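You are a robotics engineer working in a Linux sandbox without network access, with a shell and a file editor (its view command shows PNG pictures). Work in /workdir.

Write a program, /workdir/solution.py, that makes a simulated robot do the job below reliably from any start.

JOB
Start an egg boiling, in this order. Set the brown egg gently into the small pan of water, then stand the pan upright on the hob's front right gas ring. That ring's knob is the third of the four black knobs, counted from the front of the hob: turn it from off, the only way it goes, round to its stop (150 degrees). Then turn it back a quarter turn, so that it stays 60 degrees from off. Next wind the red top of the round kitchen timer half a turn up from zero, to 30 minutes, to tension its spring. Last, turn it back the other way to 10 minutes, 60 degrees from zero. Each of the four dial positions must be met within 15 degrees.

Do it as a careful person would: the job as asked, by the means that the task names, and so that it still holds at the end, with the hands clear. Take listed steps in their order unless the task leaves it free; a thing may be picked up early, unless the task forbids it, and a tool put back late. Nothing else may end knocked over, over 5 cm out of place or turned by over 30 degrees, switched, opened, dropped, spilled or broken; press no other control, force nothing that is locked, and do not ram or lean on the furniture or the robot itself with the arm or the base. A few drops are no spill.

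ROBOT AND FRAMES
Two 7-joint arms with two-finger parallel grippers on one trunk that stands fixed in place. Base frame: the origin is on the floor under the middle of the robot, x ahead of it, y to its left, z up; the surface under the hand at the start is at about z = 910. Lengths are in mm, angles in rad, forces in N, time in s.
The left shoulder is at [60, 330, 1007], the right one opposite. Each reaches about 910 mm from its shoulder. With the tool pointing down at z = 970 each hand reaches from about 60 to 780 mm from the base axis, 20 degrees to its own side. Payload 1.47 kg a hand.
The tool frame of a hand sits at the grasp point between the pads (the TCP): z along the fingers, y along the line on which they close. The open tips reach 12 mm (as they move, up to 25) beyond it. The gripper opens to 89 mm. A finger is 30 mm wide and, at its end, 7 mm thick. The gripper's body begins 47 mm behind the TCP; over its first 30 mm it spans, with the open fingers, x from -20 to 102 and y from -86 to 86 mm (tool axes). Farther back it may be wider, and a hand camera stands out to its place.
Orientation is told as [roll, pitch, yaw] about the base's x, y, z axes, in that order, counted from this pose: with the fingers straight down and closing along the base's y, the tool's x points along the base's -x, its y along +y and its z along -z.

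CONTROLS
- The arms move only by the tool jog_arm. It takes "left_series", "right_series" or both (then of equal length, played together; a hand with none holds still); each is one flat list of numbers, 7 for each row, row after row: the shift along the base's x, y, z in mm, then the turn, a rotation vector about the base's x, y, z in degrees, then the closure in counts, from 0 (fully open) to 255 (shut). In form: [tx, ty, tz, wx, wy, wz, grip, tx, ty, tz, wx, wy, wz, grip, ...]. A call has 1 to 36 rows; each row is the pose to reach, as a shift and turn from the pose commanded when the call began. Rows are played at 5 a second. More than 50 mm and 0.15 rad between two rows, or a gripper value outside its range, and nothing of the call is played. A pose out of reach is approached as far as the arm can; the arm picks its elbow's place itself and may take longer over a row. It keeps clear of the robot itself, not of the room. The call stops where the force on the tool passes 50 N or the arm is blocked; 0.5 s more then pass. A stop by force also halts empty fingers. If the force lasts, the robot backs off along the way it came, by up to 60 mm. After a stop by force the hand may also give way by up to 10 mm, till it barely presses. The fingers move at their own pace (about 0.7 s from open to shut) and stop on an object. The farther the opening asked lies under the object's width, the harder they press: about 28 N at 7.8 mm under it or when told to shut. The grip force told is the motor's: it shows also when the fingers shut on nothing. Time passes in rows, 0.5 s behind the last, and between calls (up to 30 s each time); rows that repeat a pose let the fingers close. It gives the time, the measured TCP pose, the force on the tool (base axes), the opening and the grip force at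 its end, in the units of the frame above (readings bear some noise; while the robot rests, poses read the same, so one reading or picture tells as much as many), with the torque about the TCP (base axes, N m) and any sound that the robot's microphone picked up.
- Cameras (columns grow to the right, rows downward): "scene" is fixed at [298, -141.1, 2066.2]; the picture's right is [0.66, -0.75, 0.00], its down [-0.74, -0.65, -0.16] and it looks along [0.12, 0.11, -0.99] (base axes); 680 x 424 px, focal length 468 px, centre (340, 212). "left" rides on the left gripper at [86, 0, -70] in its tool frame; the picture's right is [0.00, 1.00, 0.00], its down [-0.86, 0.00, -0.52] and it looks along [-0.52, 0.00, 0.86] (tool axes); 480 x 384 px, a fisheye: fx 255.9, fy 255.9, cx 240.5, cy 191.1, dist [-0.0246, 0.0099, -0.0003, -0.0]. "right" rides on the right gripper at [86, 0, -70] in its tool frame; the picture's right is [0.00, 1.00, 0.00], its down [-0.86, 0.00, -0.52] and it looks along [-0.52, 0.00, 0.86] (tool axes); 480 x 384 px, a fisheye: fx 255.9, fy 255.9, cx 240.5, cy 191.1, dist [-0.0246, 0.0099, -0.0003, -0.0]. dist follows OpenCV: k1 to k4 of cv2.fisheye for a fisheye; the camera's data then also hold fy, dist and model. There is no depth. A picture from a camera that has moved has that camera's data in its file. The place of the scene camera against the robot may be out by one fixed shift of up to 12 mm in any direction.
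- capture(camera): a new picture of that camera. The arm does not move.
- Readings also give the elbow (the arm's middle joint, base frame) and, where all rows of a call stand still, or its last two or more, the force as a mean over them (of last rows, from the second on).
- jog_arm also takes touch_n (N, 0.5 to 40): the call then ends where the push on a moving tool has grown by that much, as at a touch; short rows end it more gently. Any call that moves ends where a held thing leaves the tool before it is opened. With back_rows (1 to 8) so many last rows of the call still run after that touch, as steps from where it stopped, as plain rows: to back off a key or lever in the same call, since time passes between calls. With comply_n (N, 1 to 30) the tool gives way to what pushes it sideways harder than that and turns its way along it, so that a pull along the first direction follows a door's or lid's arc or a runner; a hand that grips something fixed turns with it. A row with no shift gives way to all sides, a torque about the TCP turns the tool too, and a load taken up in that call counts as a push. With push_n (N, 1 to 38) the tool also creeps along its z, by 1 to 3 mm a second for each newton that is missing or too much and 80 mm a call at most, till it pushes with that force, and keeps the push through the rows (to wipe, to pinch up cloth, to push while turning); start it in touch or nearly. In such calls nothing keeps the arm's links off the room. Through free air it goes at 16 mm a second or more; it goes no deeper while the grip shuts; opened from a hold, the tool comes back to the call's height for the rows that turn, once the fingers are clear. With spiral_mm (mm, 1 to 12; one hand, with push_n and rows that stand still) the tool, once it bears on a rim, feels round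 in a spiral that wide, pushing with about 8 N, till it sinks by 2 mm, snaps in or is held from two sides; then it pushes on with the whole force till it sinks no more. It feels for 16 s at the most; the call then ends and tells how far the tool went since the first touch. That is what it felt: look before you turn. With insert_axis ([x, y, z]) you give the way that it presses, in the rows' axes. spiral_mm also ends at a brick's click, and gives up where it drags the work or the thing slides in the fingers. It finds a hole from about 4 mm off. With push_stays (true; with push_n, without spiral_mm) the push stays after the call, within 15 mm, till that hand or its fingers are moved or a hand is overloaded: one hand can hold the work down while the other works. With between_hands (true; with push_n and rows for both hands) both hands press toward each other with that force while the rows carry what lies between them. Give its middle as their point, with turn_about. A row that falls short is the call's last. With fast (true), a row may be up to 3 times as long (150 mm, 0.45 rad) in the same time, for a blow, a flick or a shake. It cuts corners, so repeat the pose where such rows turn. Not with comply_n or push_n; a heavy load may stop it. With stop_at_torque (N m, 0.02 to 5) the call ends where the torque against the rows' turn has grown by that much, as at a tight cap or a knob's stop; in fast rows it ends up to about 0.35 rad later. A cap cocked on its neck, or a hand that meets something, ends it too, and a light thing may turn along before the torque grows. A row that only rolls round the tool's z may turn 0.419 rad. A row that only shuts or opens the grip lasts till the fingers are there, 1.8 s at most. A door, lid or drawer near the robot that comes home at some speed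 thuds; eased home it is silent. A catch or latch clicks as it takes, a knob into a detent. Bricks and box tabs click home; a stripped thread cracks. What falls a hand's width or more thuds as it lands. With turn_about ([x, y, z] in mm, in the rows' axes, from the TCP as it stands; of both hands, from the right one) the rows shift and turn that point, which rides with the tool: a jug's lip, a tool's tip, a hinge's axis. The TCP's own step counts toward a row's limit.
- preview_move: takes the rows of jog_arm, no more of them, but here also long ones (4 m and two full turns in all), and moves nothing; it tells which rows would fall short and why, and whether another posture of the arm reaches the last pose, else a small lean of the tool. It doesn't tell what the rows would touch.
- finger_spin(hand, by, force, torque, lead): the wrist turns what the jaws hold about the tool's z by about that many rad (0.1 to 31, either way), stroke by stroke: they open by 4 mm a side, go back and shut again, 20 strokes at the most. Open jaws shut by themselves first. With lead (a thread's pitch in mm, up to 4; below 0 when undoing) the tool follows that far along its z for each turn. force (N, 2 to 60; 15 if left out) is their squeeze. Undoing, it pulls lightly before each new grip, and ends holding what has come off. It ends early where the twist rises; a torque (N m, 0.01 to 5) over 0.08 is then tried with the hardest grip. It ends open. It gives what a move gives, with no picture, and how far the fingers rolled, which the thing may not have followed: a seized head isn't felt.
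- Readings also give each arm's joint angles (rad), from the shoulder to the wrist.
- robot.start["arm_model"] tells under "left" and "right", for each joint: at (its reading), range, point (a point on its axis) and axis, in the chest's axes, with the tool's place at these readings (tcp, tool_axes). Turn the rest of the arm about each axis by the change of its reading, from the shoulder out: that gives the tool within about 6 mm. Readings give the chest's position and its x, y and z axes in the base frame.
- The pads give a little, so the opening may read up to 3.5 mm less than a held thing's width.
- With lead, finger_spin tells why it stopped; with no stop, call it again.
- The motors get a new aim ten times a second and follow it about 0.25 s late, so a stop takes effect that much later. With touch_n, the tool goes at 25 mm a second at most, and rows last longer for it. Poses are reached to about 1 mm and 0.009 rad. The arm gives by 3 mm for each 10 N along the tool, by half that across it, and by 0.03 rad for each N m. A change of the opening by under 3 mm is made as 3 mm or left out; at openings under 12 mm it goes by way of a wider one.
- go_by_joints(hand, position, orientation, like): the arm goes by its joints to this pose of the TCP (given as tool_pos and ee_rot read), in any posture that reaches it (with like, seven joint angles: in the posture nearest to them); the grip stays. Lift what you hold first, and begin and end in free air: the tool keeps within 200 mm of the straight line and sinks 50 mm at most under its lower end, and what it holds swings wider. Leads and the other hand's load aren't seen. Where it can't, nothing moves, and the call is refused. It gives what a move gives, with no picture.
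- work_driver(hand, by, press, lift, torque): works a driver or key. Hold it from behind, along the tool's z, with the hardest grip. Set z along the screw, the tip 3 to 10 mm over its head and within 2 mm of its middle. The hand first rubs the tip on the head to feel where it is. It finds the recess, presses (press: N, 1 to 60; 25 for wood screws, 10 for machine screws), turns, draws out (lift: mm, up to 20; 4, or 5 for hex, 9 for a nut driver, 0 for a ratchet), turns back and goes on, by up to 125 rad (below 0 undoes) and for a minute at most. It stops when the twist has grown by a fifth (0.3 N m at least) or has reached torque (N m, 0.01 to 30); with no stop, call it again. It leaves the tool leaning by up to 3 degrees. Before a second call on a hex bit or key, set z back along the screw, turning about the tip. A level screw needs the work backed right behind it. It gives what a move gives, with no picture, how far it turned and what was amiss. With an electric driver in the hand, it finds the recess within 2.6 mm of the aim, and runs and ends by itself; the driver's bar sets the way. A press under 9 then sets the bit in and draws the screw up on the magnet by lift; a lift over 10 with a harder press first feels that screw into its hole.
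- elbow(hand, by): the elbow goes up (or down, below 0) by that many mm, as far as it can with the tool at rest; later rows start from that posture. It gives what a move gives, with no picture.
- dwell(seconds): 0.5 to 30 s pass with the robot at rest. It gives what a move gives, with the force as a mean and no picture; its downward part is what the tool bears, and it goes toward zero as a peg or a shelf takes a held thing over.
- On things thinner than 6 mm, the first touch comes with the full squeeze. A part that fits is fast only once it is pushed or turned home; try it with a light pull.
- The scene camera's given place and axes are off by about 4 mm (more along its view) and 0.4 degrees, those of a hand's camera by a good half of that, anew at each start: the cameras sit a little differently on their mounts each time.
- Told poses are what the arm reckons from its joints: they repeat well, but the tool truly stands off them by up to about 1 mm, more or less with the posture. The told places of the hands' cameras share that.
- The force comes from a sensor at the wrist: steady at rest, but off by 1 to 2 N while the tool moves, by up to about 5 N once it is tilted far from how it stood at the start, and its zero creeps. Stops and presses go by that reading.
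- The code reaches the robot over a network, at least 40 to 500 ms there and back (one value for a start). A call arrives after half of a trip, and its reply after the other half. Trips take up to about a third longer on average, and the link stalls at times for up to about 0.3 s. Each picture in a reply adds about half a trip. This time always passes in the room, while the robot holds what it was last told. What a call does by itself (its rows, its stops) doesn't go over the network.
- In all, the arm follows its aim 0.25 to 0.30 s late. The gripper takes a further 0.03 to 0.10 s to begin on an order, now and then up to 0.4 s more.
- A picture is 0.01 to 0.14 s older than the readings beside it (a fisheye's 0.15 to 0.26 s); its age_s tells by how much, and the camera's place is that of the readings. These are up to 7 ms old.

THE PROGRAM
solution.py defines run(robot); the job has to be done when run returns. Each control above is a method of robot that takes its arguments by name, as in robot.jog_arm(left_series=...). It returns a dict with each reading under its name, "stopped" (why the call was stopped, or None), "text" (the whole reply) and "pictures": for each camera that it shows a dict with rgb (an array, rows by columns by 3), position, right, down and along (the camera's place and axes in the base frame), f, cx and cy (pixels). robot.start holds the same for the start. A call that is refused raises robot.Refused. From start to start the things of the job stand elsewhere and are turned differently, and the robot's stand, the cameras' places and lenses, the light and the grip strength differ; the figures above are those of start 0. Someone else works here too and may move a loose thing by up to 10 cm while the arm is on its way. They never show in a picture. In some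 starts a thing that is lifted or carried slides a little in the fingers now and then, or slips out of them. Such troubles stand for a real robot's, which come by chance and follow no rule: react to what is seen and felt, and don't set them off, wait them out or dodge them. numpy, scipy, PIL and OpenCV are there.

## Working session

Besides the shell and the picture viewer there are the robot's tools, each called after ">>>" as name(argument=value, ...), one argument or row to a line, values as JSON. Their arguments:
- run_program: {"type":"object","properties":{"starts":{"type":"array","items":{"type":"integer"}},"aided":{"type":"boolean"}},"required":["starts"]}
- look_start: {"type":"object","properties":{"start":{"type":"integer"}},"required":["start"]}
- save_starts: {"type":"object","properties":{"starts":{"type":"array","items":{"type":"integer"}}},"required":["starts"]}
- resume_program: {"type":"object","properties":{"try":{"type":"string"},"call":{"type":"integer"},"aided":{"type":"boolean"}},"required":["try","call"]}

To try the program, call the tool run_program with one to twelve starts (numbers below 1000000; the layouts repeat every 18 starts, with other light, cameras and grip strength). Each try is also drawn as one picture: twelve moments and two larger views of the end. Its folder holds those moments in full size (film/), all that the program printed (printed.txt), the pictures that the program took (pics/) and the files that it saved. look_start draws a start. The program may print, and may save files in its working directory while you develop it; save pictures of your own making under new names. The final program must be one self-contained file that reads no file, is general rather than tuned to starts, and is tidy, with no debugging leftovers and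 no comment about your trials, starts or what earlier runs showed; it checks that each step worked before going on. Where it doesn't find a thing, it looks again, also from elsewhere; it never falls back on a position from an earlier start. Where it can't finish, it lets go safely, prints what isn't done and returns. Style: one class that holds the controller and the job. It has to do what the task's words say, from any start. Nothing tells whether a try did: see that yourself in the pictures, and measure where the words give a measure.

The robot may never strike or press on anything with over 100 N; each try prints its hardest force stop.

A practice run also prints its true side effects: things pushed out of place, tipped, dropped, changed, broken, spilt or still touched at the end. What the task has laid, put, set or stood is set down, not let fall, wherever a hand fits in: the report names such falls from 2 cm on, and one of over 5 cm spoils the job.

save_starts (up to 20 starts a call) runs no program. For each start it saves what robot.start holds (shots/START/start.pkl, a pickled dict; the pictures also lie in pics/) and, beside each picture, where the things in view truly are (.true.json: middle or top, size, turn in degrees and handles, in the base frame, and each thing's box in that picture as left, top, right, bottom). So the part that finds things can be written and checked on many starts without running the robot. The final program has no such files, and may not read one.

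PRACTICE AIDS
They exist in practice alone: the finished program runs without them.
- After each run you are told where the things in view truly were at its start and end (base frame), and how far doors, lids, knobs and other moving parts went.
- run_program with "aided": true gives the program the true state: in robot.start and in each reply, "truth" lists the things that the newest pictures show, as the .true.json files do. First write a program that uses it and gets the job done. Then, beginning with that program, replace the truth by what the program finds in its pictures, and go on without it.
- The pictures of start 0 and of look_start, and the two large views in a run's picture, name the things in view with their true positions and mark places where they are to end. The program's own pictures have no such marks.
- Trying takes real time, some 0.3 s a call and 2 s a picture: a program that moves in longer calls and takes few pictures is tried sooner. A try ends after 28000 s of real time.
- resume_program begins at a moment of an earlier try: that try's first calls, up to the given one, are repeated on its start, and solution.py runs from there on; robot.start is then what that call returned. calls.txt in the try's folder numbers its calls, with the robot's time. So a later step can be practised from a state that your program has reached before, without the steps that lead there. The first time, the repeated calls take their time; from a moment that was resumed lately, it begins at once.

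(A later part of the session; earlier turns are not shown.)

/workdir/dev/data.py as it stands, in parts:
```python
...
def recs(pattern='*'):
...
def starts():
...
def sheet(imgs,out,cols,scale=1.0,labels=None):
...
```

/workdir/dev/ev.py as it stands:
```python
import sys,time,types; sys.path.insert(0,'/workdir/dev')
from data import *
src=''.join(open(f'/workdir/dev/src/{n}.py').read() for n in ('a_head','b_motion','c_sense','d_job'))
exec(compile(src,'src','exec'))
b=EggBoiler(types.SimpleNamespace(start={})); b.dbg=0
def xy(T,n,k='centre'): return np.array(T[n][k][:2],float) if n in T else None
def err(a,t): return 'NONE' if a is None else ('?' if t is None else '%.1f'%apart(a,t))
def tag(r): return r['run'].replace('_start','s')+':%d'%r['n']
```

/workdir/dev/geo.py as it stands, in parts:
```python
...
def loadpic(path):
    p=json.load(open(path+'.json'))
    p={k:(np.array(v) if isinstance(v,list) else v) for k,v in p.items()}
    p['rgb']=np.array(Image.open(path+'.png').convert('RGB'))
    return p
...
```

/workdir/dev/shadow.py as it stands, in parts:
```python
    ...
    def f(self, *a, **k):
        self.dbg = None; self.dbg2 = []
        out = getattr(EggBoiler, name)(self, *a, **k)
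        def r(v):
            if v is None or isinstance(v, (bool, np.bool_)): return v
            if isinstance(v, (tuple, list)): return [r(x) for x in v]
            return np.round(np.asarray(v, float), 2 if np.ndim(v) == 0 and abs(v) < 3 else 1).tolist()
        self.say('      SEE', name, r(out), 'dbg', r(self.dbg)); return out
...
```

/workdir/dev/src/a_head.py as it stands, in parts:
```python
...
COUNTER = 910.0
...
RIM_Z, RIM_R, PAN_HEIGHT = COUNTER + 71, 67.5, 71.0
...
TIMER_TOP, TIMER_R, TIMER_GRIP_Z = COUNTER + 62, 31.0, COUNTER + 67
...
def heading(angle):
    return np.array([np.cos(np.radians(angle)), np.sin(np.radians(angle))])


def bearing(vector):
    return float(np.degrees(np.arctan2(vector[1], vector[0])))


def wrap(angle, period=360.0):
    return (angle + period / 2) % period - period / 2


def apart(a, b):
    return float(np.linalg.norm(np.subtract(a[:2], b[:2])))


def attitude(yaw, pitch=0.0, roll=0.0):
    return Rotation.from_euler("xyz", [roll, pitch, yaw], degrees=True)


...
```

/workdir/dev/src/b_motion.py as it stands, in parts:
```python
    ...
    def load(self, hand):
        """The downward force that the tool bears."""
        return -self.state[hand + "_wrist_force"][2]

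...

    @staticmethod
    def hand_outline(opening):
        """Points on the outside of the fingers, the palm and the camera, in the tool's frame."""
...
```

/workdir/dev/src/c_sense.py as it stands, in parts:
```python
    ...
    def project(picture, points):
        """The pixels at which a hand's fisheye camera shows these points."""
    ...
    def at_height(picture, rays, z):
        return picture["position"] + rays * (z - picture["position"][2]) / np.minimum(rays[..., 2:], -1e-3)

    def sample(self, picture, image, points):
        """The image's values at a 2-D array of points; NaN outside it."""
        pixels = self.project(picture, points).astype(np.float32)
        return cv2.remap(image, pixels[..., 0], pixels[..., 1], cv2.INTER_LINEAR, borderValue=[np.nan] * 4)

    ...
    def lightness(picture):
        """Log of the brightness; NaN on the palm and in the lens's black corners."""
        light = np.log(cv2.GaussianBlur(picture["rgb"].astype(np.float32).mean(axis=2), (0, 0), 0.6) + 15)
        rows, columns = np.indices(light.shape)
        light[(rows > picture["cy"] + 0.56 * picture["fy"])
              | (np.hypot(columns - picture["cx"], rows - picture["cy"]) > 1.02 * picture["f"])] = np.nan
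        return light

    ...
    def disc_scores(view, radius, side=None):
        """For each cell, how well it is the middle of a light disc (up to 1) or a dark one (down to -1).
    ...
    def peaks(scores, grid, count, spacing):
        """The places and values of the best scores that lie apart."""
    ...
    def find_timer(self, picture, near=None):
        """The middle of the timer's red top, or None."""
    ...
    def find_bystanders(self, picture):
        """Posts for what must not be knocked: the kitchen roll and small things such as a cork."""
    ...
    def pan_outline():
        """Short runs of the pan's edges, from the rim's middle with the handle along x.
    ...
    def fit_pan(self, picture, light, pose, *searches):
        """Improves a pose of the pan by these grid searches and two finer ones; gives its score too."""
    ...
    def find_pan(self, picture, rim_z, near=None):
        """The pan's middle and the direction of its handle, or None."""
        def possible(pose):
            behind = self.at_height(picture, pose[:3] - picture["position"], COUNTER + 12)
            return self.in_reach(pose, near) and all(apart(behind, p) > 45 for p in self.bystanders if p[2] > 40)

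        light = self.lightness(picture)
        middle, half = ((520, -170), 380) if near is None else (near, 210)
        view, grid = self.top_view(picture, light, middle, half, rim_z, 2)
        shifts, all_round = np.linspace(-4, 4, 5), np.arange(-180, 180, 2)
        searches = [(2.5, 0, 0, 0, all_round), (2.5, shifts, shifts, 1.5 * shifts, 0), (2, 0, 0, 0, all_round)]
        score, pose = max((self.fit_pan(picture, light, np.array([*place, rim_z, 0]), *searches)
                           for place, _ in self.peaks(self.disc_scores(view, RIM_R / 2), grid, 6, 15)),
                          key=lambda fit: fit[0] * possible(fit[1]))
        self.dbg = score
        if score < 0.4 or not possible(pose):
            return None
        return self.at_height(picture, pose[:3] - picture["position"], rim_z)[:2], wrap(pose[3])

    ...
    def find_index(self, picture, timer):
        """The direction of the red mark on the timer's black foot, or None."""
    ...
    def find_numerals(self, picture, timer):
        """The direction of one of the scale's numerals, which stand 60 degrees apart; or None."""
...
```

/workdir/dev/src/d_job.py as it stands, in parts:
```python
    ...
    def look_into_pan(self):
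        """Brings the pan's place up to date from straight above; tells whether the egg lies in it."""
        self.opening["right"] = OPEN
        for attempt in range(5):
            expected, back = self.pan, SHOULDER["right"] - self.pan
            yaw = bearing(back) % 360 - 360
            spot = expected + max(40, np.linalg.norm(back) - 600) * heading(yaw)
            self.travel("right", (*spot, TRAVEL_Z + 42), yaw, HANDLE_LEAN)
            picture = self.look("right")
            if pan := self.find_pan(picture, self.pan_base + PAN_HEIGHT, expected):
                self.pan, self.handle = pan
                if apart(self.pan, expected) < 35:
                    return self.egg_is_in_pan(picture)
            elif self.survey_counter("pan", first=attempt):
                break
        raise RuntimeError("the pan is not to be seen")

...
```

>>> run_program(
  starts=[42,22,23,25,27,28],
  aided=true,
)

```text
start 42: the program ran to its end; ended at 190 s after 106 calls; force stops 0; side effects: none; picture: runs/018_start42/film.png
truly, at the start (base frame, mm): egg middle [423.0, -278.0, 929.0], turned 53.0 degrees; milk pan top [676.0, -263.0, 915.0], turned -176.0 degrees; milk pan middle [601.0, -264.0, 959.0], turned -176.0 degrees; front right gas ring top [530.0, 230.0, 953.0], turned -90.0 degrees; front right hob knob middle [600.0, 62.0, 929.0], turned to 0.0 degrees (shut 0.0, open 150.0); dial middle [367.0, -96.0, 958.0], turned to 0.0 degrees (shut 0.0, open 355.0); front left hob knob middle [460.0, 62.0, 929.0], turned to 0.0 degrees (shut 0.0, open 150.0); kitchen timer middle [367.0, -96.0, 927.0], turned -90.0 degrees; back left hob knob middle [530.0, 62.0, 929.0], turned to 0.0 degrees (shut 0.0, open 150.0); cork middle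 [420.0, -370.0, 928.0], turned -90.0 degrees; oven temperature dial middle [340.0, 215.0, 819.0], turned to 0.0 degrees (shut 0.0, open 250.0); right pan support middle [650.0, 230.0, 935.0], turned -90.0 degrees; back right hob knob middle [670.0, 62.0, 929.0], turned to 0.0 degrees (shut 0.0, open 150.0)
truly, at the end (base frame, mm): egg middle [518.0, 240.0, 978.0], turned -28.0 degrees; milk pan top [532.0, 234.0, 958.0], turned -145.0 degrees; milk pan middle [469.0, 194.0, 1002.0], turned -145.0 degrees; front right gas ring top [530.0, 230.0, 953.0], turned -90.0 degrees; front right hob knob middle [600.0, 62.0, 929.0], turned to 60.4 degrees (shut 0.0, open 150.0); dial middle [366.0, -98.0, 958.0], turned to 60.0 degrees (shut 0.0, open 355.0); cork middle [420.0, -370.0, 928.0], turned -90.0 degrees; kitchen timer middle [366.0, -98.0, 927.0], turned -90.0 degrees; left pan support middle [650.0, 475.0, 935.0], turned -90.0 degrees
truly, parts that move: front right hob knob turns from 0 (shut) to 150 (open) degrees: 0 at the start, 0 to 149.6 on the way, 60.4 at the end; dial turns from 0 (shut) to 355 (open) degrees: 0 at the start, 0 to 177.3 on the way, 60 at the end; front left hob knob turns from 0 (shut) to 150 (open) degrees: 0 at the start, 0 to 0 on the way, 0 at the end; back left hob knob turns from 0 (shut) to 150 (open) degrees: 0 at the start, 0 to 0 on the way, 0 at the end; oven temperature dial turns from 0 (shut) to 250 (open) degrees: 0 at the start, 0 to 0 on the way, 0 at the end; back right hob knob turns from 0 (shut) to 150 (open) degrees: 0 at the start, 0 to 0 on the way, 0 at the end; oven function dial turns from 0 (shut) to 160 (open) degrees: 45 at the start, 45 to 45 on the way, 45 at the end; dishwasher door turns from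 0 (shut) to 88 (open) degrees: -0 at the start, -0 to -0 on the way, -0 at the end
Done: the egg is in the pan on the ring, the gas is on and the timer runs.

start 22: the program ran to its end; ended at 233 s after 117 calls; force stops 0; side effects: none; picture: runs/018_start22/film.png
truly, at the start (base frame, mm): egg middle [408.0, -216.0, 929.0], turned 47.0 degrees; milk pan top [543.0, -237.0, 915.0], turned -7.0 degrees; milk pan middle [617.0, -250.0, 959.0], turned -7.0 degrees; front right gas ring top [530.0, 280.0, 953.0], turned -90.0 degrees; front right hob knob middle [600.0, 112.0, 929.0], turned to 0.0 degrees (shut 0.0, open 150.0); dial middle [550.0, -30.0, 958.0], turned to 0.0 degrees (shut 0.0, open 355.0); front left hob knob middle [460.0, 112.0, 929.0], turned to 0.0 degrees (shut 0.0, open 150.0); cork middle [420.0, -320.0, 928.0], turned -90.0 degrees; back left hob knob middle [530.0, 112.0, 929.0], turned to 0.0 degrees (shut 0.0, open 150.0); kitchen timer middle [550.0, -30.0, 927.0], turned 125.0 degrees
truly, at the end (base frame, mm): egg middle [529.0, 289.0, 977.0], turned -72.0 degrees; milk pan top [530.0, 281.0, 958.0], turned -146.0 degrees; milk pan middle [466.0, 243.0, 1002.0], turned -146.0 degrees; front right gas ring top [530.0, 280.0, 953.0], turned -90.0 degrees; front right hob knob middle [600.0, 112.0, 929.0], turned to 62.3 degrees (shut 0.0, open 150.0); dial middle [549.0, -30.0, 958.0], turned to 60.6 degrees (shut 0.0, open 355.0); cork middle [420.0, -320.0, 928.0], turned -90.0 degrees; left pan support middle [650.0, 525.0, 935.0], turned -90.0 degrees
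truly, parts that move: front right hob knob turns from 0 (shut) to 150 (open) degrees: 0 at the start, 0 to 149.9 on the way, 62.3 at the end; dial turns from 0 (shut) to 355 (open) degrees: 0 at the start, 0 to 178.9 on the way, 60.6 at the end; front left hob knob turns from 0 (shut) to 150 (open) degrees: 0 at the start, 0 to 0 on the way, 0 at the end; back left hob knob turns from 0 (shut) to 150 (open) degrees: 0 at the start, 0 to 0 on the way, 0 at the end; oven temperature dial turns from 0 (shut) to 250 (open) degrees: 0 at the start, 0 to 0 on the way, 0 at the end; back right hob knob turns from 0 (shut) to 150 (open) degrees: 0 at the start, 0 to 0 on the way, 0 at the end; oven function dial turns from 0 (shut) to 160 (open) degrees: 45 at the start, 45 to 45 on the way, 45 at the end; dishwasher door turns from 0 (shut) to 88 (open) degrees: -0 at the start, -0 to -0 on the way, -0 at the end
Done: the egg is in the pan on the ring, the gas is on and the timer runs.

start 23: the program ran to its end; ended at 221 s after 134 calls; force stops 0; side effects: none; picture: runs/018_start23/film.png
truly, at the start (base frame, mm): egg middle [448.0, -194.0, 929.0], turned -111.0 degrees; milk pan top [540.0, -280.0, 915.0], turned -90.0 degrees; milk pan middle [536.0, -355.0, 959.0], turned -90.0 degrees; front right gas ring top [480.0, 230.0, 953.0], turned -90.0 degrees; front right hob knob middle [550.0, 62.0, 929.0], turned to 0.0 degrees (shut 0.0, open 150.0); dial middle [610.0, -148.0, 958.0], turned to 0.0 degrees (shut 0.0, open 355.0); front left hob knob middle [410.0, 62.0, 929.0], turned to 0.0 degrees (shut 0.0, open 150.0); back left hob knob middle [480.0, 62.0, 929.0], turned to 0.0 degrees (shut 0.0, open 150.0); cork middle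 [370.0, -370.0, 928.0], turned -90.0 degrees; right pan support middle [600.0, 230.0, 935.0], turned -90.0 degrees; back right hob knob middle [620.0, 62.0, 929.0], turned to 0.0 degrees (shut 0.0, open 150.0); kitchen timer middle [610.0, -148.0, 927.0], turned -167.0 degrees
truly, at the end (base frame, mm): egg middle [483.0, 232.0, 978.0], turned 180.0 degrees; milk pan top [479.0, 231.0, 958.0], turned -145.0 degrees; milk pan middle [416.0, 192.0, 1002.0], turned -145.0 degrees; front right gas ring top [480.0, 230.0, 953.0], turned -90.0 degrees; front right hob knob middle [550.0, 62.0, 929.0], turned to 60.6 degrees (shut 0.0, open 150.0); dial middle [600.0, -151.0, 958.0], turned to 61.2 degrees (shut 0.0, open 355.0); cork middle [370.0, -370.0, 928.0], turned -90.0 degrees; left pan support middle [600.0, 475.0, 935.0], turned -90.0 degrees; kitchen timer middle [600.0, -151.0, 927.0], turned -168.0 degrees
truly, parts that move: front right hob knob turns from 0 (shut) to 150 (open) degrees: 0 at the start, 0 to 149.6 on the way, 60.6 at the end; dial turns from 0 (shut) to 355 (open) degrees: 0 at the start, 0 to 176 on the way, 61.2 at the end; front left hob knob turns from 0 (shut) to 150 (open) degrees: 0 at the start, 0 to 0 on the way, 0 at the end; back left hob knob turns from 0 (shut) to 150 (open) degrees: 0 at the start, 0 to 0 on the way, 0 at the end; back right hob knob turns from 0 (shut) to 150 (open) degrees: 0 at the start, 0 to 0 on the way, 0 at the end
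Done: the egg is in the pan on the ring, the gas is on and the timer runs.

start 25: the program ran to its end; ended at 216 s after 108 calls; force stops 0; side effects: none; picture: runs/018_start25/film.png
truly, at the start (base frame, mm): egg middle [477.0, -138.0, 930.0], turned 158.0 degrees; milk pan top [590.0, -230.0, 915.0], turned -90.0 degrees; milk pan middle [586.0, -305.0, 959.0], turned -90.0 degrees; front right gas ring top [530.0, 280.0, 953.0], turned -90.0 degrees; front right hob knob middle [600.0, 112.0, 929.0], turned to 0.0 degrees (shut 0.0, open 150.0); dial middle [590.0, -98.0, 958.0], turned to 0.0 degrees (shut 0.0, open 355.0); front left hob knob middle [460.0, 112.0, 929.0], turned to 0.0 degrees (shut 0.0, open 150.0); back left hob knob middle [530.0, 112.0, 929.0], turned to 0.0 degrees (shut 0.0, open 150.0); cork middle [420.0, -320.0, 928.0], turned -90.0 degrees; back right hob knob middle [670.0, 112.0, 929.0], turned to 0.0 degrees (shut 0.0, open 150.0); oven temperature dial middle [340.0, 265.0, 819.0], turned to 0.0 degrees (shut 0.0, open 250.0); right pan support middle [650.0, 280.0, 935.0], turned -90.0 degrees; kitchen timer middle [590.0, -98.0, 927.0], turned -23.0 degrees
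truly, at the end (base frame, mm): egg middle [525.0, 265.0, 977.0], turned 70.0 degrees; milk pan top [528.0, 281.0, 958.0], turned -145.0 degrees; milk pan middle [465.0, 241.0, 1002.0], turned -145.0 degrees; front right gas ring top [530.0, 280.0, 953.0], turned -90.0 degrees; front right hob knob middle [600.0, 112.0, 929.0], turned to 60.0 degrees (shut 0.0, open 150.0); dial middle [585.0, -100.0, 958.0], turned to 57.7 degrees (shut 0.0, open 355.0); cork middle [420.0, -320.0, 928.0], turned -90.0 degrees; left pan support middle [650.0, 525.0, 935.0], turned -90.0 degrees; air fryer timer dial middle [528.0, 885.0, 1140.0], turned to 0.0 degrees (shut 0.0, open 270.0); kitchen timer middle [585.0, -100.0, 927.0], turned -22.0 degrees
truly, parts that move: front right hob knob turns from 0 (shut) to 150 (open) degrees: 0 at the start, 0 to 149.6 on the way, 60 at the end; dial turns from 0 (shut) to 355 (open) degrees: 0 at the start, 0 to 178.5 on the way, 57.7 at the end; front left hob knob turns from 0 (shut) to 150 (open) degrees: 0 at the start, 0 to 0 on the way, 0 at the end; back left hob knob turns from 0 (shut) to 150 (open) degrees: 0 at the start, 0 to 0 on the way, 0 at the end; back right hob knob turns from 0 (shut) to 150 (open) degrees: 0 at the start, 0 to 0 on the way, 0 at the end; oven temperature dial turns from 0 (shut) to 250 (open) degrees: 0 at the start, 0 to 0 on the way, 0 at the end; oven function dial turns from 0 (shut) to 160 (open) degrees: 45 at the start, 45 to 45 on the way, 45 at the end; air fryer timer dial turns from 0 (shut) to 270 (open) degrees: 0 at the start, 0 to 0 on the way, 0 at the end
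Done: the egg is in the pan on the ring, the gas is on and the timer runs.

start 27: the program ran to its end; ended at 215 s after 115 calls; force stops 0; side effects: none; picture: runs/018_start27/film.png
truly, at the start (base frame, mm): egg middle [357.0, -239.0, 929.0], turned -1.0 degrees; milk pan top [643.0, -250.0, 915.0], turned -116.0 degrees; milk pan middle [607.0, -316.0, 959.0], turned -116.0 degrees; front right gas ring top [530.0, 280.0, 953.0], turned -90.0 degrees; front right hob knob middle [600.0, 112.0, 929.0], turned to 0.0 degrees (shut 0.0, open 150.0); dial middle [411.0, -67.0, 958.0], turned to 0.0 degrees (shut 0.0, open 355.0); cork middle [420.0, -320.0, 928.0], turned -90.0 degrees; kitchen timer middle [411.0, -67.0, 927.0], turned 61.0 degrees; front left hob knob middle [460.0, 112.0, 929.0], turned to 0.0 degrees (shut 0.0, open 150.0); back left hob knob middle [530.0, 112.0, 929.0], turned to 0.0 degrees (shut 0.0, open 150.0)
truly, at the end (base frame, mm): egg middle [524.0, 295.0, 978.0], turned -48.0 degrees; milk pan top [531.0, 286.0, 958.0], turned -145.0 degrees; milk pan middle [468.0, 245.0, 1002.0], turned -145.0 degrees; front right gas ring top [530.0, 280.0, 953.0], turned -90.0 degrees; front right hob knob middle [600.0, 112.0, 929.0], turned to 60.4 degrees (shut 0.0, open 150.0); dial middle [407.0, -70.0, 958.0], turned to 59.5 degrees (shut 0.0, open 355.0); cork middle [420.0, -320.0, 928.0], turned -90.0 degrees; kitchen timer middle [407.0, -70.0, 927.0], turned 62.0 degrees; left pan support middle [650.0, 525.0, 935.0], turned -90.0 degrees; air fryer timer dial middle [528.0, 885.0, 1140.0], turned to 0.0 degrees (shut 0.0, open 270.0)
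truly, parts that move: front right hob knob turns from 0 (shut) to 150 (open) degrees: 0 at the start, 0 to 148.7 on the way, 60.4 at the end; dial turns from 0 (shut) to 355 (open) degrees: 0 at the start, 0 to 179.6 on the way, 59.5 at the end; front left hob knob turns from 0 (shut) to 150 (open) degrees: 0 at the start, 0 to 0 on the way, 0 at the end; back left hob knob turns from 0 (shut) to 150 (open) degrees: 0 at the start, 0 to 0 on the way, 0 at the end; oven temperature dial turns from 0 (shut) to 250 (open) degrees: 0 at the start, 0 to 0 on the way, 0 at the end; back right hob knob turns from 0 (shut) to 150 (open) degrees: 0 at the start, 0 to 0 on the way, 0 at the end; oven function dial turns from 0 (shut) to 160 (open) degrees: 45 at the start, 45 to 45 on the way, 45 at the end; dishwasher door turns from 0 (shut) to 88 (open) degrees: -0 at the start, -0 to -0 on the way, -0 at the end
Done: the egg is in the pan on the ring, the gas is on and the timer runs.

start 28: the program ran to its end; ended at 256 s after 135 calls; force stops 0; side effects: none; picture: runs/018_start28/film.png
truly, at the start (base frame, mm): egg middle [496.0, -178.0, 929.0], turned 114.0 degrees; milk pan top [592.0, -258.0, 915.0], turned -23.0 degrees; milk pan middle [660.0, -291.0, 959.0], turned -23.0 degrees; front right gas ring top [530.0, 280.0, 953.0], turned -90.0 degrees; front right hob knob middle [600.0, 112.0, 929.0], turned to 0.0 degrees (shut 0.0, open 150.0); dial middle [608.0, -107.0, 958.0], turned to 0.0 degrees (shut 0.0, open 355.0); cork middle [420.0, -320.0, 928.0], turned -90.0 degrees; front left hob knob middle [460.0, 112.0, 929.0], turned to 0.0 degrees (shut 0.0, open 150.0); back left hob knob middle [530.0, 112.0, 929.0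], turned to 0.0 degrees (shut 0.0, open 150.0); kitchen timer middle [608.0, -107.0, 927.0], turned 156.0 degrees
truly, at the end (base frame, mm): egg middle [527.0, 276.0, 977.0], turned -11.0 degrees; milk pan top [526.0, 279.0, 958.0], turned -145.0 degrees; milk pan middle [463.0, 238.0, 1002.0], turned -145.0 degrees; front right gas ring top [530.0, 280.0, 953.0], turned -90.0 degrees; front right hob knob middle [600.0, 112.0, 929.0], turned to 59.9 degrees (shut 0.0, open 150.0); dial middle [607.0, -111.0, 958.0], turned to 59.3 degrees (shut 0.0, open 355.0); cork middle [420.0, -320.0, 928.0], turned -90.0 degrees; left pan support middle [650.0, 525.0, 935.0], turned -90.0 degrees; kitchen timer middle [607.0, -111.0, 927.0], turned 157.0 degrees
truly, parts that move: front right hob knob turns from 0 (shut) to 150 (open) degrees: 0 at the start, 0 to 149.7 on the way, 59.9 at the end; dial turns from 0 (shut) to 355 (open) degrees: 0 at the start, 0 to 174.7 on the way, 59.3 at the end; front left hob knob turns from 0 (shut) to 150 (open) degrees: 0 at the start, 0 to 0 on the way, 0 at the end; back left hob knob turns from 0 (shut) to 150 (open) degrees: 0 at the start, 0 to 0 on the way, 0 at the end; oven temperature dial turns from 0 (shut) to 250 (open) degrees: 0 at the start, 0 to 0 on the way, 0 at the end; back right hob knob turns from 0 (shut) to 150 (open) degrees: 0 at the start, 0 to 0 on the way, 0 at the end; oven function dial turns from 0 (shut) to 160 (open) degrees: 45 at the start, 45 to 45 on the way, 45 at the end
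Done: the egg is in the pan on the ring, the gas is on and the timer runs.
```

```bash
cd /workdir; cat > dev/scan.py <<'E'
import sys,glob,re,json,numpy as np,ast
for d in sorted(glob.glob(f'/workdir/runs/{sys.argv[1]}*')):
    try: L=open(d+'/log.txt').read().split('\n')
    except Exception: continue
    R=json.load(open(d+'/recs.json')); print('==',d.split('/')[-1],len(R),'looks')
    last={}
    for r in R:
        for n,k in (('egg','centre'),('milk pan_top','top'),('dial','centre'),('cork','centre')):
            if n in r['truth']:
                p=np.array(r['truth'][n][k])
                if n in last and np.linalg.norm(p-last[n])>12 and not re.search('set_egg|carry_pan|pan_onto_ring$|^pan_onto|swing',r['who']) and not (n=='egg' and r['who'].startswith('look_into')): print('  MOVED',n,last[n],p,r['n'],r['who'])
                last[n]=p
    look=''; sc={}
    for l in L:
        if 'LOOK' in l: look=' '.join(l.split()[1:3])[:40]
        m=re.match(r'\s+SEE (\w+) (.*) dbg (.*)',l)
        if m:
            if m[2]=='None' and not (m[1]=='find_egg' and 'look_into' in look) : print('  none',m[1],look,m[3])
            elif m[1] in('find_pan','find_held_pan','find_knob','find_index','find_burner'): sc.setdefault(m[1][5:],[]).append(m[3])
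            elif m[1] in('read_scale','turn_timer'): sc.setdefault('tm',[]).append(m[2])
            elif m[1]=='find_bystanders': sc.setdefault('by',[]).append(len(ast.literal_eval(m[2])))
        elif 'stopped' in l or 'heard' in l or 'short' in l:
            if not re.search('set_down|turn_knob',l) or 'heard' in l and 'turn_knob' not in l: print('  ',re.sub(r'\s+',' ',l)[:230])
    print('  ',' | '.join(k+' '+' '.join(map(str,v)) for k,v in sc.items()))
E
python3 dev/scan.py 016; python3 dev/scan.py 018
```

```text
== 016_start18 25 looks
   burner 0.5 | by 0 1 | pan 0.69 0.81 0.69 0.81 0.84 0.82 0.68 | held_pan 0.73 0.62 | knob 0.65 0.67 | index 0.61 0.91 0.91 | tm [199.5, 0.39] 180.2 [-160.6, -0.96] -117.3 [-161.4, -0.34]
== 016_start19 29 looks
  none find_timer 4 pick_egg<egg_into_pan None
    136.1 l hold<fingers<let_go n3 p [600.4, 112.9, 944.9] y 136.6 pt -0.2 F [0.2, 0.2, 0.2] M [-0.04, 0.01, -0.01] w 52.4/52 gf 0 ['heard: click']
  none find_index 22 view_scale<read_scale<f 0.02
  none find_index 23 view_scale<read_scale<f 0.02
   burner 0.48 | by 2 2 | pan 0.64 0.82 0.57 0.83 0.84 0.76 0.83 0.85 0.71 | held_pan 0.74 0.64 | knob 0.64 0.68 | index 0.72 0.78 0.76 | tm [-140.6, 1.69] 180.3 [-142.3, 3.4] -121.6 [-141.3, -1.92]
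== 016_start21 28 looks
  none find_index 20 view_scale<read_scale<f 0.02
  none find_index 21 view_scale<read_scale<f 0.03
  none find_index 22 view_scale<read_scale<f 0.02
  none find_numerals 26 view_scale<read_scale<f [0.04, 0.32]
   burner 0.49 | by 2 2 | pan 0.56 0.8 0.66 0.78 0.73 0.83 0.58 | held_pan 0.74 0.56 | knob 0.64 0.6 | index 0.85 0.86 0.82 | tm [-10.4, 0.91] 179.5 [-10.5, None] -117.6 [-9.9, -0.23]
== 016_start24 6 looks
    45.5 r go<travel<look_into_pan n15 p [674.3, -262.5, 1068.9] y -50.0 pt 1.5 F [-0.3, 0.1, 0.1] M [-0.01, -0.04, 0.01] w 88.8/89 gf 0 {'fast': True} stopped in row 4 (right hand): the arm was blocked; the commanded pose is now the
    46.7 r go<rise<let_go n3 p [672.9, -261.0, 1067.9] y -49.9 pt 2.0 F [-0.1, -0.2, 0.2] M [0.03, -0.01, 0.0] w 88.8/89 gf 0 {'fast': False} stopped in row 3 (right hand): the arm was blocked (hand on something outside); the command
    47.7 r go<travel<park n2 p [672.4, -260.9, 1067.9] y -50.0 pt 2.2 F [-0.4, -0.1, 0.2] M [0.02, -0.06, 0.01] w 88.8/89 gf 0 {'fast': False} stopped in row 2 (right hand): the arm was blocked; the commanded pose is now the measured
   burner 0.41 | by 2 | pan 0.73 0.91 0.65
== 018_start22 28 looks
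  none find_index 22 view_scale<read_scale<f 0.01
  none find_numerals 26 view_scale<read_scale<f [0.26, 0.69]
   burner 0.46 | by 3 2 | pan 0.74 0.8 0.5 0.82 0.86 0.75 0.76 0.84 0.73 | held_pan 0.73 0.54 | knob 0.64 0.63 | index 0.57 0.9 0.88 | tm [35.6, 0.56] 180.2 [34.5, None] -117.1 [34.9, 0.35]
== 018_start23 30 looks
  none find_timer 4 pick_egg<egg_into_pan None
  none find_index 20 view_scale<read_scale<f 0.02
  none find_numerals 26 view_scale<read_scale<f [0.11, 0.08]
   burner 0.46 | by 3 2 | pan 0.65 0.78 0.57 0.77 0.85 0.65 0.74 | held_pan 0.73 0.53 | knob 0.61 0.53 | index 0.75 0.84 0.82 0.86 0.89 | tm [104.5, 2.78] 89.8 [102.7, 28.6] 89.9 [102.4, None] -94.9 [102.2, 20.0] -18.0 [102.2, 0.94]
== 018_start25 27 looks
  none find_index 20 view_scale<read_scale<f 0.02
  none find_index 21 view_scale<read_scale<f 0.01
  none find_numerals 21 view_scale<read_scale<f [0.64, 0.21]
  none find_numerals 25 view_scale<read_scale<f [0.04, 0.14]
   burner 0.45 | by 2 2 | pan 0.69 0.8 0.52 0.8 0.81 0.65 0.76 | held_pan 0.75 0.54 | knob 0.62 0.61 | index 0.87 0.87 0.89 | tm [-113.0, -0.05] 179.7 [-112.7, None] -117.9 [-112.1, -1.87]
== 018_start27 30 looks
  none find_timer 4 pick_egg<egg_into_pan None
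  none find_pan 6 set_egg_in_pan<egg_into_pan 0.39
  none find_index 22 view_scale<read_scale<f 0.02
  none find_numerals 22 view_scale<read_scale<f [0.09, 0.38]
  none find_index 23 view_scale<read_scale<f 0.02
  none find_index 24 view_scale<read_scale<f 0.02
  none find_numerals 28 view_scale<read_scale<f [0.09, 0.18]
   burner 0.45 | by 2 2 | pan 0.56 0.77 0.56 0.4 0.75 0.83 0.88 0.71 | held_pan 0.76 0.54 | knob 0.65 0.6 | index 0.88 0.92 0.91 | tm [-28.1, 0.7] 179.9 [-28.0, None] -117.9 [-27.7, -0.17]
== 018_start28 30 looks
  none find_index 22 view_scale<read_scale<f 0.03
   burner 0.46 | by 3 2 | pan 0.59 0.75 0.48 0.75 0.88 0.75 0.77 0.44 0.68 | held_pan 0.72 0.57 | knob 0.64 0.59 | index 0.82 0.72 0.69 0.68 | tm [66.1, 0.91] 179.6 [65.9, 6.0] -124.2 [66.5, -11.6] 13.6 [66.2, -1.08]
== 018_start42 25 looks
  none find_numerals 23 view_scale<read_scale<f [0.26, 0.52]
   burner 0.41 | by 2 2 | pan 0.74 0.73 0.54 0.91 0.79 0.72 0.73 | held_pan 0.61 0.65 | knob 0.61 0.62 | index 0.61 0.74 0.74 | tm [181.6, 0.87] 179.6 [-179.3, None] -116.7 [181.1, -0.45]
```

```bash
cd /workdir; cat > dev/e11.py <<'E'
import sys; sys.path.insert(0,'/workdir/dev')
from ev import *
ims=[];labs=[]
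for r in recs('01[568]*'):
    if not r['who'].startswith('view_scale') or 'dial' not in r['truth'] or 'kitchen timer' not in r['truth']: continue
    T=r['truth']; now=T['dial']['now']
    if not 100<now<200 and not ('28' in r['run'][-2:]): continue
    p=loadpic(r['file']); c=b.find_timer(p,xy(T,'dial'))
    ang=bearing(np.array(p['position'][:2])-c)+np.arange(-70,70,.5)
    ring=c+TIMER_R*heading(ang).T
    pts=np.array([np.column_stack([ring,np.full(len(ring),z)]) for z in COUNTER+np.arange(60,18,-.3)])
    im=np.nan_to_num(b.sample(p,p['rgb'].astype(np.float32),pts))
    n=b.find_numerals(p,c); i=b.find_index(p,c)
    ims.append(im); labs.append('%s %.0f %s'%(tag(r)[4:],now,None if n is None or i is None else round(wrap(i-n-now,60),1)))
sheet(ims,'dev/m.png',4,1.15,labs)
E
python3 dev/e11.py
```

```text
(no output)
```

View /workdir/dev/m.png

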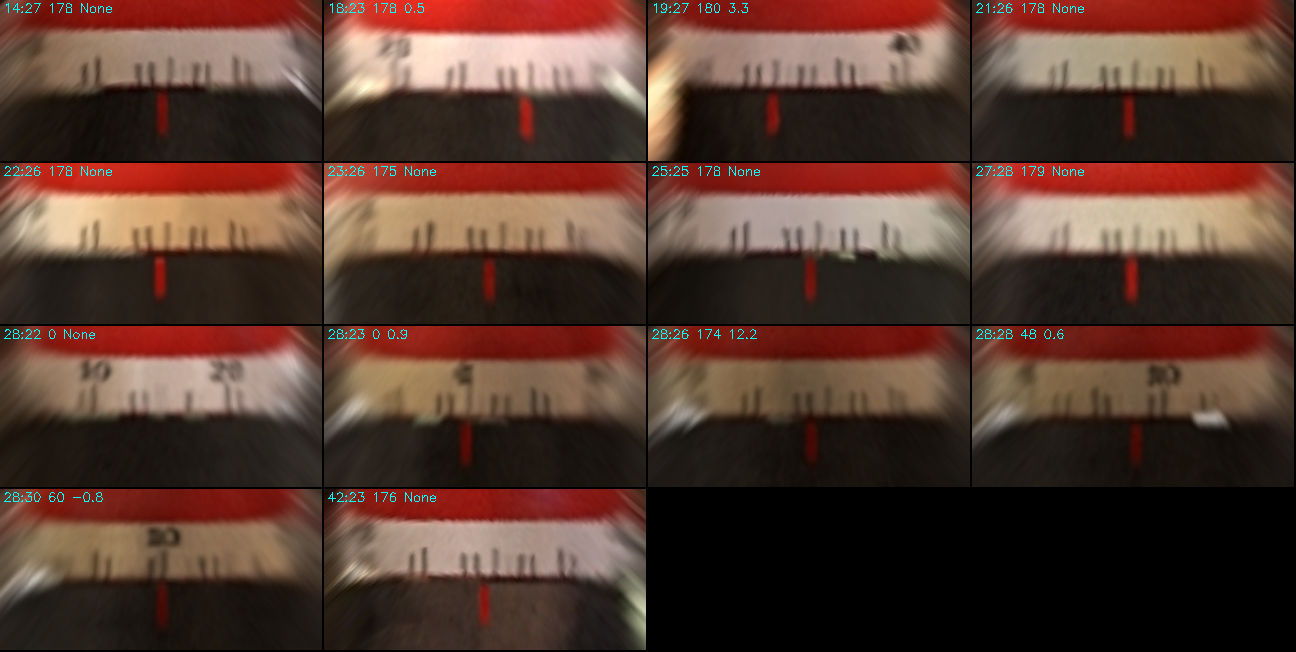

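```bash
cd /workdir; cat > dev/e12.py <<'E'
import sys; sys.path.insert(0,'/workdir/dev')
from ev import *
ims=[];labs=[]
for r in recs(sys.argv[1]):
    T=r['truth']
    if not r['who'].startswith(('set_egg','pick_pan')) or 'milk pan_top' not in T: continue
    p=loadpic(r['file']); c=xy(T,'milk pan_top','top'); b.bystanders=[]
    pn=b.find_pan(p,RIM_Z,c); s=b.dbg
    if s>0.5: continue
    im=p['rgb'].copy()
    pts,_,_=b.pan_outline(); P=attitude(T['milk pan']['yaw']).apply(pts.reshape(-1,3))+(*c,RIM_Z)
    for u in b.project(p,P)[::2].astype(int): cv2.circle(im,tuple(map(int,u)),0,(255,0,255),-1)
    ims.append(im); labs.append('%s %.2f %s'%(tag(r)[4:],s,pn and (np.round(pn[0]-c),round(wrap(pn[1]-T['milk pan']['yaw'])))))
sheet(ims,'dev/m.png',3,1.0,labs)
E
python3 dev/e12.py '018*'
```

```text
(no output)
```

View /workdir/dev/m.png

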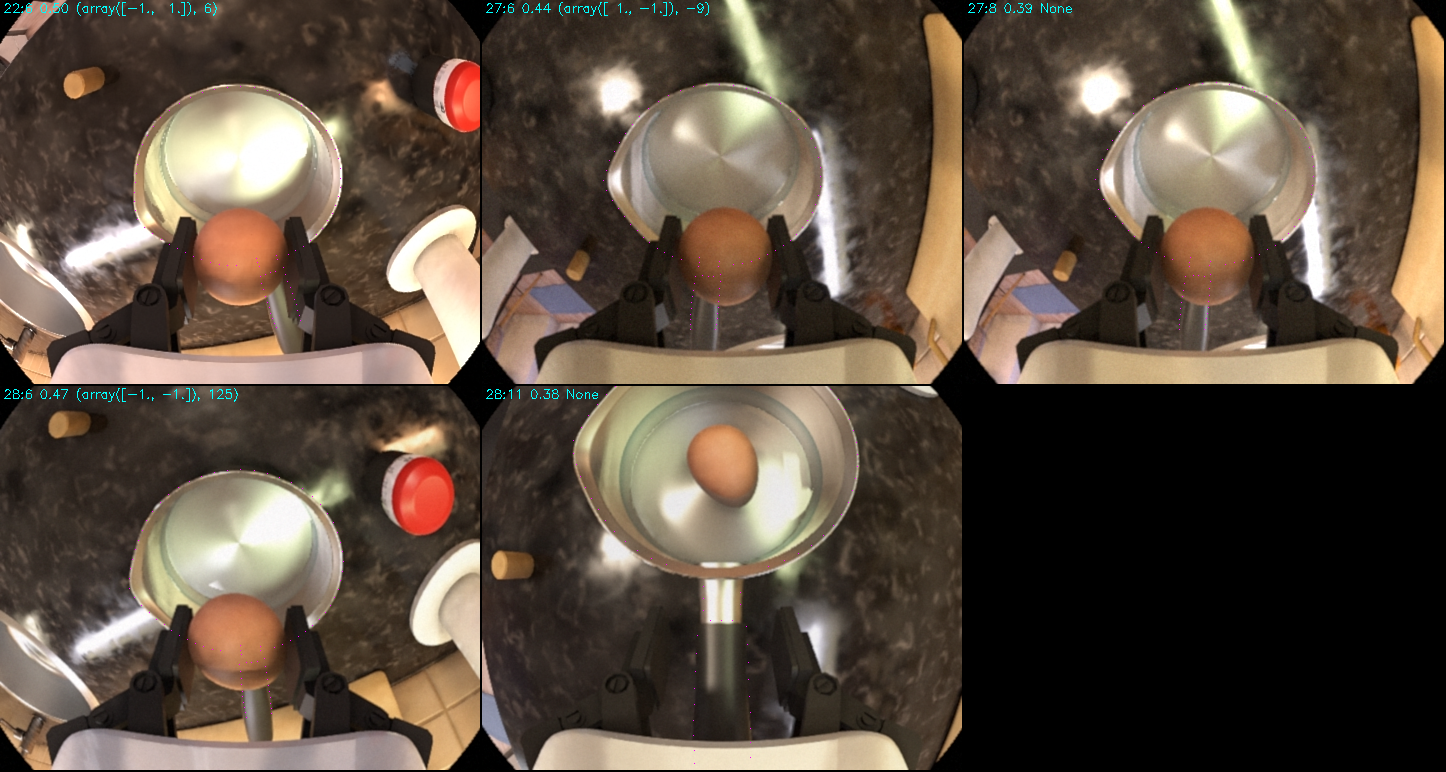

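```bash
cd /workdir; cat > dev/ed.py <<'E'
def sub(f,a,b,n=1):
    p=f'/workdir/dev/src/{f}.py'; s=open(p).read(); assert s.count(a)>=1,(f,a)
    if n: assert s.count(a)==n,(a,s.count(a))
    open(p,'w').write(s.replace(a,b))
def between(f,a,b,new):
    p=f'/workdir/dev/src/{f}.py'; s=open(p).read(); i=s.index(a); j=s.index(b,i+1)
    open(p,'w').write(s[:i]+new+s[j:])
E
python3 - <<'E'
import sys; sys.path.insert(0,'/workdir/dev')
from ed import *
between('c_sense','    @staticmethod\n    def lightness','    @staticmethod\n    def redness','''    def lightness(self, picture):
        """Log of the brightness; NaN on the palm, on a held egg and in the lens's black corners."""
        light = np.log(cv2.GaussianBlur(picture["rgb"].astype(np.float32).mean(axis=2), (0, 0), 0.6) + 15)
        rows, columns = np.indices(light.shape)
        down, aside = (rows - picture["cy"]) / picture["fy"], abs(columns - picture["cx"]) / picture["f"]
        light[(down > 0.56) | (np.hypot(down, aside) > 1.02)] = np.nan
        if self.held == "egg":
            light[(down > 0.05) & (aside < 0.2 + 0.7 * down)] = np.nan
        return light

''')
sub('c_sense','''        score, pose = max((self.fit_pan(picture, light, np.array([*place, rim_z, 0]), *searches)
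                           for place, _ in self.peaks(self.disc_scores(view, RIM_R / 2), grid, 6, 15)),
                          key=lambda fit: fit[0] * possible(fit[1]))
''','''        fits = [self.fit_pan(picture, light, np.array([*place, rim_z, 0]), *searches)
                for place, _ in self.peaks(self.disc_scores(view, RIM_R / 2), grid, 6, 15)]
        if near is not None:
            fits.append(self.fit_pan(picture, light, np.array([*near, rim_z, self.handle]), searches[1]))
        score, pose = max(fits, key=lambda fit: fit[0] * possible(fit[1]))
        self.dbg2 = [(s, p) for s, p in fits if possible(p)]
''')
sub('d_job','''            self.pan, self.handle = pan
            if apart(self.pan, self.pose("right")[0]) > 12:''','''            self.pan = pan[0]
            if apart(self.pan, self.pose("right")[0]) > 12:''')
E
cat > dev/e13.py <<'E'
import sys; sys.path.insert(0,'/workdir/dev')
from ev import *
rng=np.random.default_rng(0); out={}
for r in recs(sys.argv[1]):
    T=r['truth']; w=r['who'].split('<')[0]
    if w not in ('set_egg_in_pan','pick_pan','over_handle','look_into_pan','pan_onto_ring','survey_counter') or 'milk pan_top' not in T or 'timer' in r['who']: continue
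    p=loadpic(r['file']); c=xy(T,'milk pan_top','top'); b.bystanders=[(*(xy(T,'kitchen roll')),50,1210)] if 'kitchen roll' in T else []
    b.held='egg' if w=='set_egg_in_pan' else None; b.handle=T['milk pan']['yaw']+rng.normal()*1.5
    pn=b.find_pan(p,T['milk pan_top']['top'][2]+66,None if w=='survey_counter' else c+rng.normal(size=2)*2); s=b.dbg
    fp=max([s for s,q in b.dbg2 if apart(q,c)>25],default=0)
    out.setdefault(w,[]).append('%.2f/%.2f/%s'%(s,fp,err(pn and pn[0],c)))
for k,v in out.items(): print(k,*v)
E
python3 dev/e13.py '01[68]*'
```

```text
survey_counter 0.69/0.38/1.2 0.64/0.55/3.9 0.56/0.54/6.1 0.73/0.56/1.7 0.74/0.53/1.5 0.65/0.49/3.8 0.69/0.56/4.2 0.56/0.53/4.3 0.59/0.55/3.4 0.74/0.57/2.4
look_into_pan 0.81/0.22/2.3 0.81/0.23/2.8 0.82/0.27/2.4 0.82/0.22/2.4 0.76/0.31/3.4 0.80/0.00/3.2 0.78/0.19/3.1 0.91/0.00/2.0 0.80/0.28/2.1 0.81/0.27/1.5 0.75/0.21/1.3 0.78/0.14/1.9 0.78/0.30/2.2 0.80/0.22/3.2 0.80/0.20/2.4 0.76/0.16/3.5 0.75/0.18/3.2 0.75/0.19/1.1 0.75/0.21/0.2 0.76/0.21/0.9 0.91/0.00/1.4 0.91/0.00/1.8
set_egg_in_pan 0.84/0.27/2.9 0.67/0.25/2.2 0.85/0.29/3.3 0.88/0.25/0.6 0.61/0.15/1.8 0.64/0.00/1.9 0.61/0.29/3.0 0.52/0.24/1.3 0.68/0.27/2.4 0.55/0.23/1.5 0.66/0.21/3.0 0.58/0.22/1.9
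over_handle 0.84/0.20/2.8 0.84/0.23/2.1 0.83/0.23/1.7 0.80/0.25/3.1 0.86/0.24/0.6 0.83/0.23/0.7 0.85/0.27/1.8 0.83/0.22/3.2 0.83/0.00/1.9 0.87/0.21/0.6 0.77/0.23/0.9 0.88/0.29/4.0
pick_pan 0.82/0.30/3.4 0.85/0.23/2.1 0.83/0.30/2.7 0.83/0.22/0.6 0.80/0.20/0.8 0.82/0.00/5.0 0.87/0.30/1.4 0.80/0.35/1.5 0.82/0.37/2.4
pan_onto_ring 0.73/0.36/2.8 0.72/0.37/3.9 0.78/0.36/2.6 0.74/0.37/2.7 0.75/0.39/2.5 0.75/0.41/4.0 0.72/0.34/4.2 0.72/0.34/2.0 0.73/0.40/2.5
```

```bash
cd /workdir; cat > dev/e14.py <<'E'
import sys; sys.path.insert(0,'/workdir/dev')
from ev import *
for r in starts()[::2]+recs(sys.argv[1]):
    T=r['truth']; w=r['who'].split('<')[0]
    if w!='survey_counter' or 'milk pan_top' not in T or 'timer' in r['who']: continue
    p=loadpic(r['file']); c=xy(T,'milk pan_top','top'); b.dbg2=[]; b.bystanders=b.find_bystanders(p); d2=b.dbg2
    ring=xy(T,'front right gas ring_top','top')
    pn=b.find_pan(p,RIM_Z); s=b.dbg
    print(tag(r),'%.2f'%s,err(pn and pn[0],c),'roll',[np.round(q[:2]).tolist() for q in b.bystanders if q[2]>40],None if ring is None else ring+(270,-313),[('%.2f'%s,np.round(q[:2]).tolist(),np.round(b.at_height(p,q[:3]-p['position'],922)[:2]).tolist()) for s,q in sorted(b.dbg2,key=lambda f:-f[0]) if apart(q,c)>25][:1], [(x[1]) for x in d2])
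E
python3 dev/e14.py '01[68]*'
```

```text
shot0:0 0.68 0.9 roll [] [750.  17.] [('0.35', [667.0, -19.0], [744.0, 8.0])] [0.43, 0.3, 0.24]
shot1:0 0.76 3.6 roll [[795.0, -41.0]] [800. -33.] [('0.21', [449.0, 56.0], [477.0, 92.0])] [0.72]
shot3:0 0.70 2.2 roll [[747.0, -38.0]] [750. -33.] [('0.36', [780.0, -336.0], [887.0, -369.0])] [0.53]
shot4:0 0.77 4.6 roll [[792.0, -41.0]] [800. -33.] [('0.20', [443.0, 54.0], [474.0, 94.0])] [0.72]
shot5:0 0.73 2.4 roll [[744.0, -83.0]] [750. -83.] [('0.28', [419.0, 9.0], [450.0, 46.0])] [0.7]
shot6:0 0.74 2.2 roll [[786.0, -86.0]] [800. -83.] [('0.21', [436.0, 11.0], [466.0, 46.0])] [0.71]
shot7:0 0.59 5.2 roll [[789.0, -41.0]] [800. -33.] [('0.24', [460.0, 43.0], [499.0, 83.0])] [0.72]
shot8:0 0.77 2.4 roll [[738.0, 10.0]] [750.  17.] [('0.21', [409.0, 33.0], [431.0, 63.0])] [0.46]
shot9:0 0.57 2.7 roll [[792.0, -38.0]] [800. -33.] [('0.27', [409.0, 65.0], [439.0, 93.0])] [0.73]
shot10:0 0.55 8.2 roll [[789.0, -32.0]] [800. -33.] [('0.25', [401.0, 66.0], [435.0, 99.0])] [0.71]
shot11:0 0.70 1.7 roll [[741.0, -35.0]] [750. -33.] [('0.30', [390.0, 59.0], [424.0, 94.0])] [0.72]
shot12:0 0.69 3.0 roll [[786.0, -35.0]] [800. -33.] [('0.22', [404.0, 90.0], [433.0, 123.0])] [0.71]
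shot13:0 0.67 3.0 roll [[783.0, -86.0]] [800. -83.] [('0.18', [430.0, -70.0], [470.0, -38.0])] [0.67]
shot14:0 0.68 0.8 roll [[792.0, -35.0]] [800. -33.] [('0.26', [386.0, -159.0], [407.0, -158.0])] [0.6]
shot15:0 0.69 3.0 roll [[741.0, -35.0]] [750. -33.] [('0.18', [407.0, -4.0], [430.0, 22.0])] [0.71]
shot16:0 0.48 2.5 roll [[789.0, -86.0]] [800. -83.] [('0.23', [441.0, -15.0], [482.0, 20.0])] [0.7]
shot17:0 0.71 5.2 roll [[795.0, -38.0]] [800. -33.] [('0.21', [446.0, 55.0], [477.0, 93.0])] [0.71]
016s18:2 0.69 1.2 roll [] [750.  17.] [('0.38', [662.0, -20.0], [735.0, 3.0])] [0.45, 0.29, 0.23]
016s19:2 0.64 3.9 roll [[795.0, -35.0]] [800. -33.] [('0.21', [387.0, -156.0], [410.0, -157.0])] [0.72]
016s21:2 0.56 6.1 roll [[735.0, -32.0]] [750. -33.] [('0.23', [466.0, 95.0], [505.0, 140.0])] [0.73]
016s24:2 0.73 1.7 roll [[792.0, -86.0]] [800. -83.] [('0.30', [437.0, 6.0], [479.0, 42.0])] [0.71]
018s22:2 0.74 1.5 roll [[789.0, -38.0]] [800. -33.] [('0.12', [479.0, -400.0], [518.0, -444.0])] [0.7]
018s23:2 0.65 3.8 roll [[750.0, -86.0]] [750. -83.] [('0.25', [428.0, 10.0], [465.0, 44.0])] [0.65]
018s25:2 0.69 4.2 roll [[789.0, -38.0]] [800. -33.] [('0.22', [461.0, 0.0], [494.0, 24.0])] [0.71]
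018s27:2 0.56 4.3 roll [[786.0, -35.0]] [800. -33.] [('0.17', [436.0, 34.0], [472.0, 70.0])] [0.71]
018s28:2 0.59 3.4 roll [[786.0, -38.0]] [800. -33.] [('0.18', [455.0, -332.0], [494.0, -368.0])] [0.71]
018s42:2 0.74 2.4 roll [[792.0, -83.0]] [800. -83.] [('0.29', [437.0, 7.0], [477.0, 42.0])] [0.72]
```

```bash
cd /workdir; cat > dev/e15.py <<'E'
import sys; sys.path.insert(0,'/workdir/dev')
from ev import *
out=[]
for r in starts()[1::2]+recs(sys.argv[1]):
    T=r['truth']; w=r['who'].split('<')[0]
    if w!='survey_hob': continue
    p=loadpic(r['file']); b.dbg2=[]; by=b.find_bystanders(p); d2=b.dbg2
    ring=xy(T,'front right gas ring_top','top')
    out.append('%s %s %.2f'%(tag(r)[:-2],[np.round(q[:2]-ring).astype(int).tolist() for q in by],d2[0][1]))
print(' | '.join(out))
E
python3 dev/e15.py '01[68]*'
```

```text
shot0 [[87, -175], [-114, -606], [261, -317]] 0.70 | shot1 [[-111, -598], [-153, -479]] 0.45 | shot3 [[-112, -588], [261, -312]] 0.61 | shot4 [[-111, -597], [-128, -485], [262, -312]] 0.58 | shot5 [[-108, -605], [267, -310]] 0.60 | shot6 [[-116, -598], [-118, -495], [253, -310]] 0.72 | shot7 [[89, -169], [-111, -602], [30, -494], [262, -312]] 0.71 | shot8 [[-111, -603], [-127, -510]] 0.62 | shot9 [[-111, -605], [-172, -509], [265, -315]] 0.69 | shot10 [[-105, -605], [45, -528], [268, -309]] 0.64 | shot11 [[-109, -597], [264, -309]] 0.73 | shot12 [[-116, -591], [-131, -496]] 0.46 | shot13 [[-115, -588], [-199, -483]] 0.40 | shot14 [[-114, -598]] 0.47 | shot15 [[-115, -592]] 0.43 | shot16 [[-110, -599]] 0.53 | shot17 [[-111, -604], [268, -315]] 0.71 | 016s18 [[-108, -592]] 0.52 | 016s19 [[-113, -585], [-157, -479]] 0.43 | 016s21 [[-112, -574]] 0.35 | 016s24 [[-112, -492]] 0.29 | 018s22 [[-107, -594], [-18, -528], [-125, -486]] 0.44 | 018s23 [] 0.34 | 018s25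 [[-119, -597], [33, -505], [-62, -423]] 0.44 | 018s27 [[-113, -594], [-173, -506]] 0.42 | 018s28 [[-115, -594], [-41, -458]] 0.46 | 018s42 [[-112, -503]] 0.35
```

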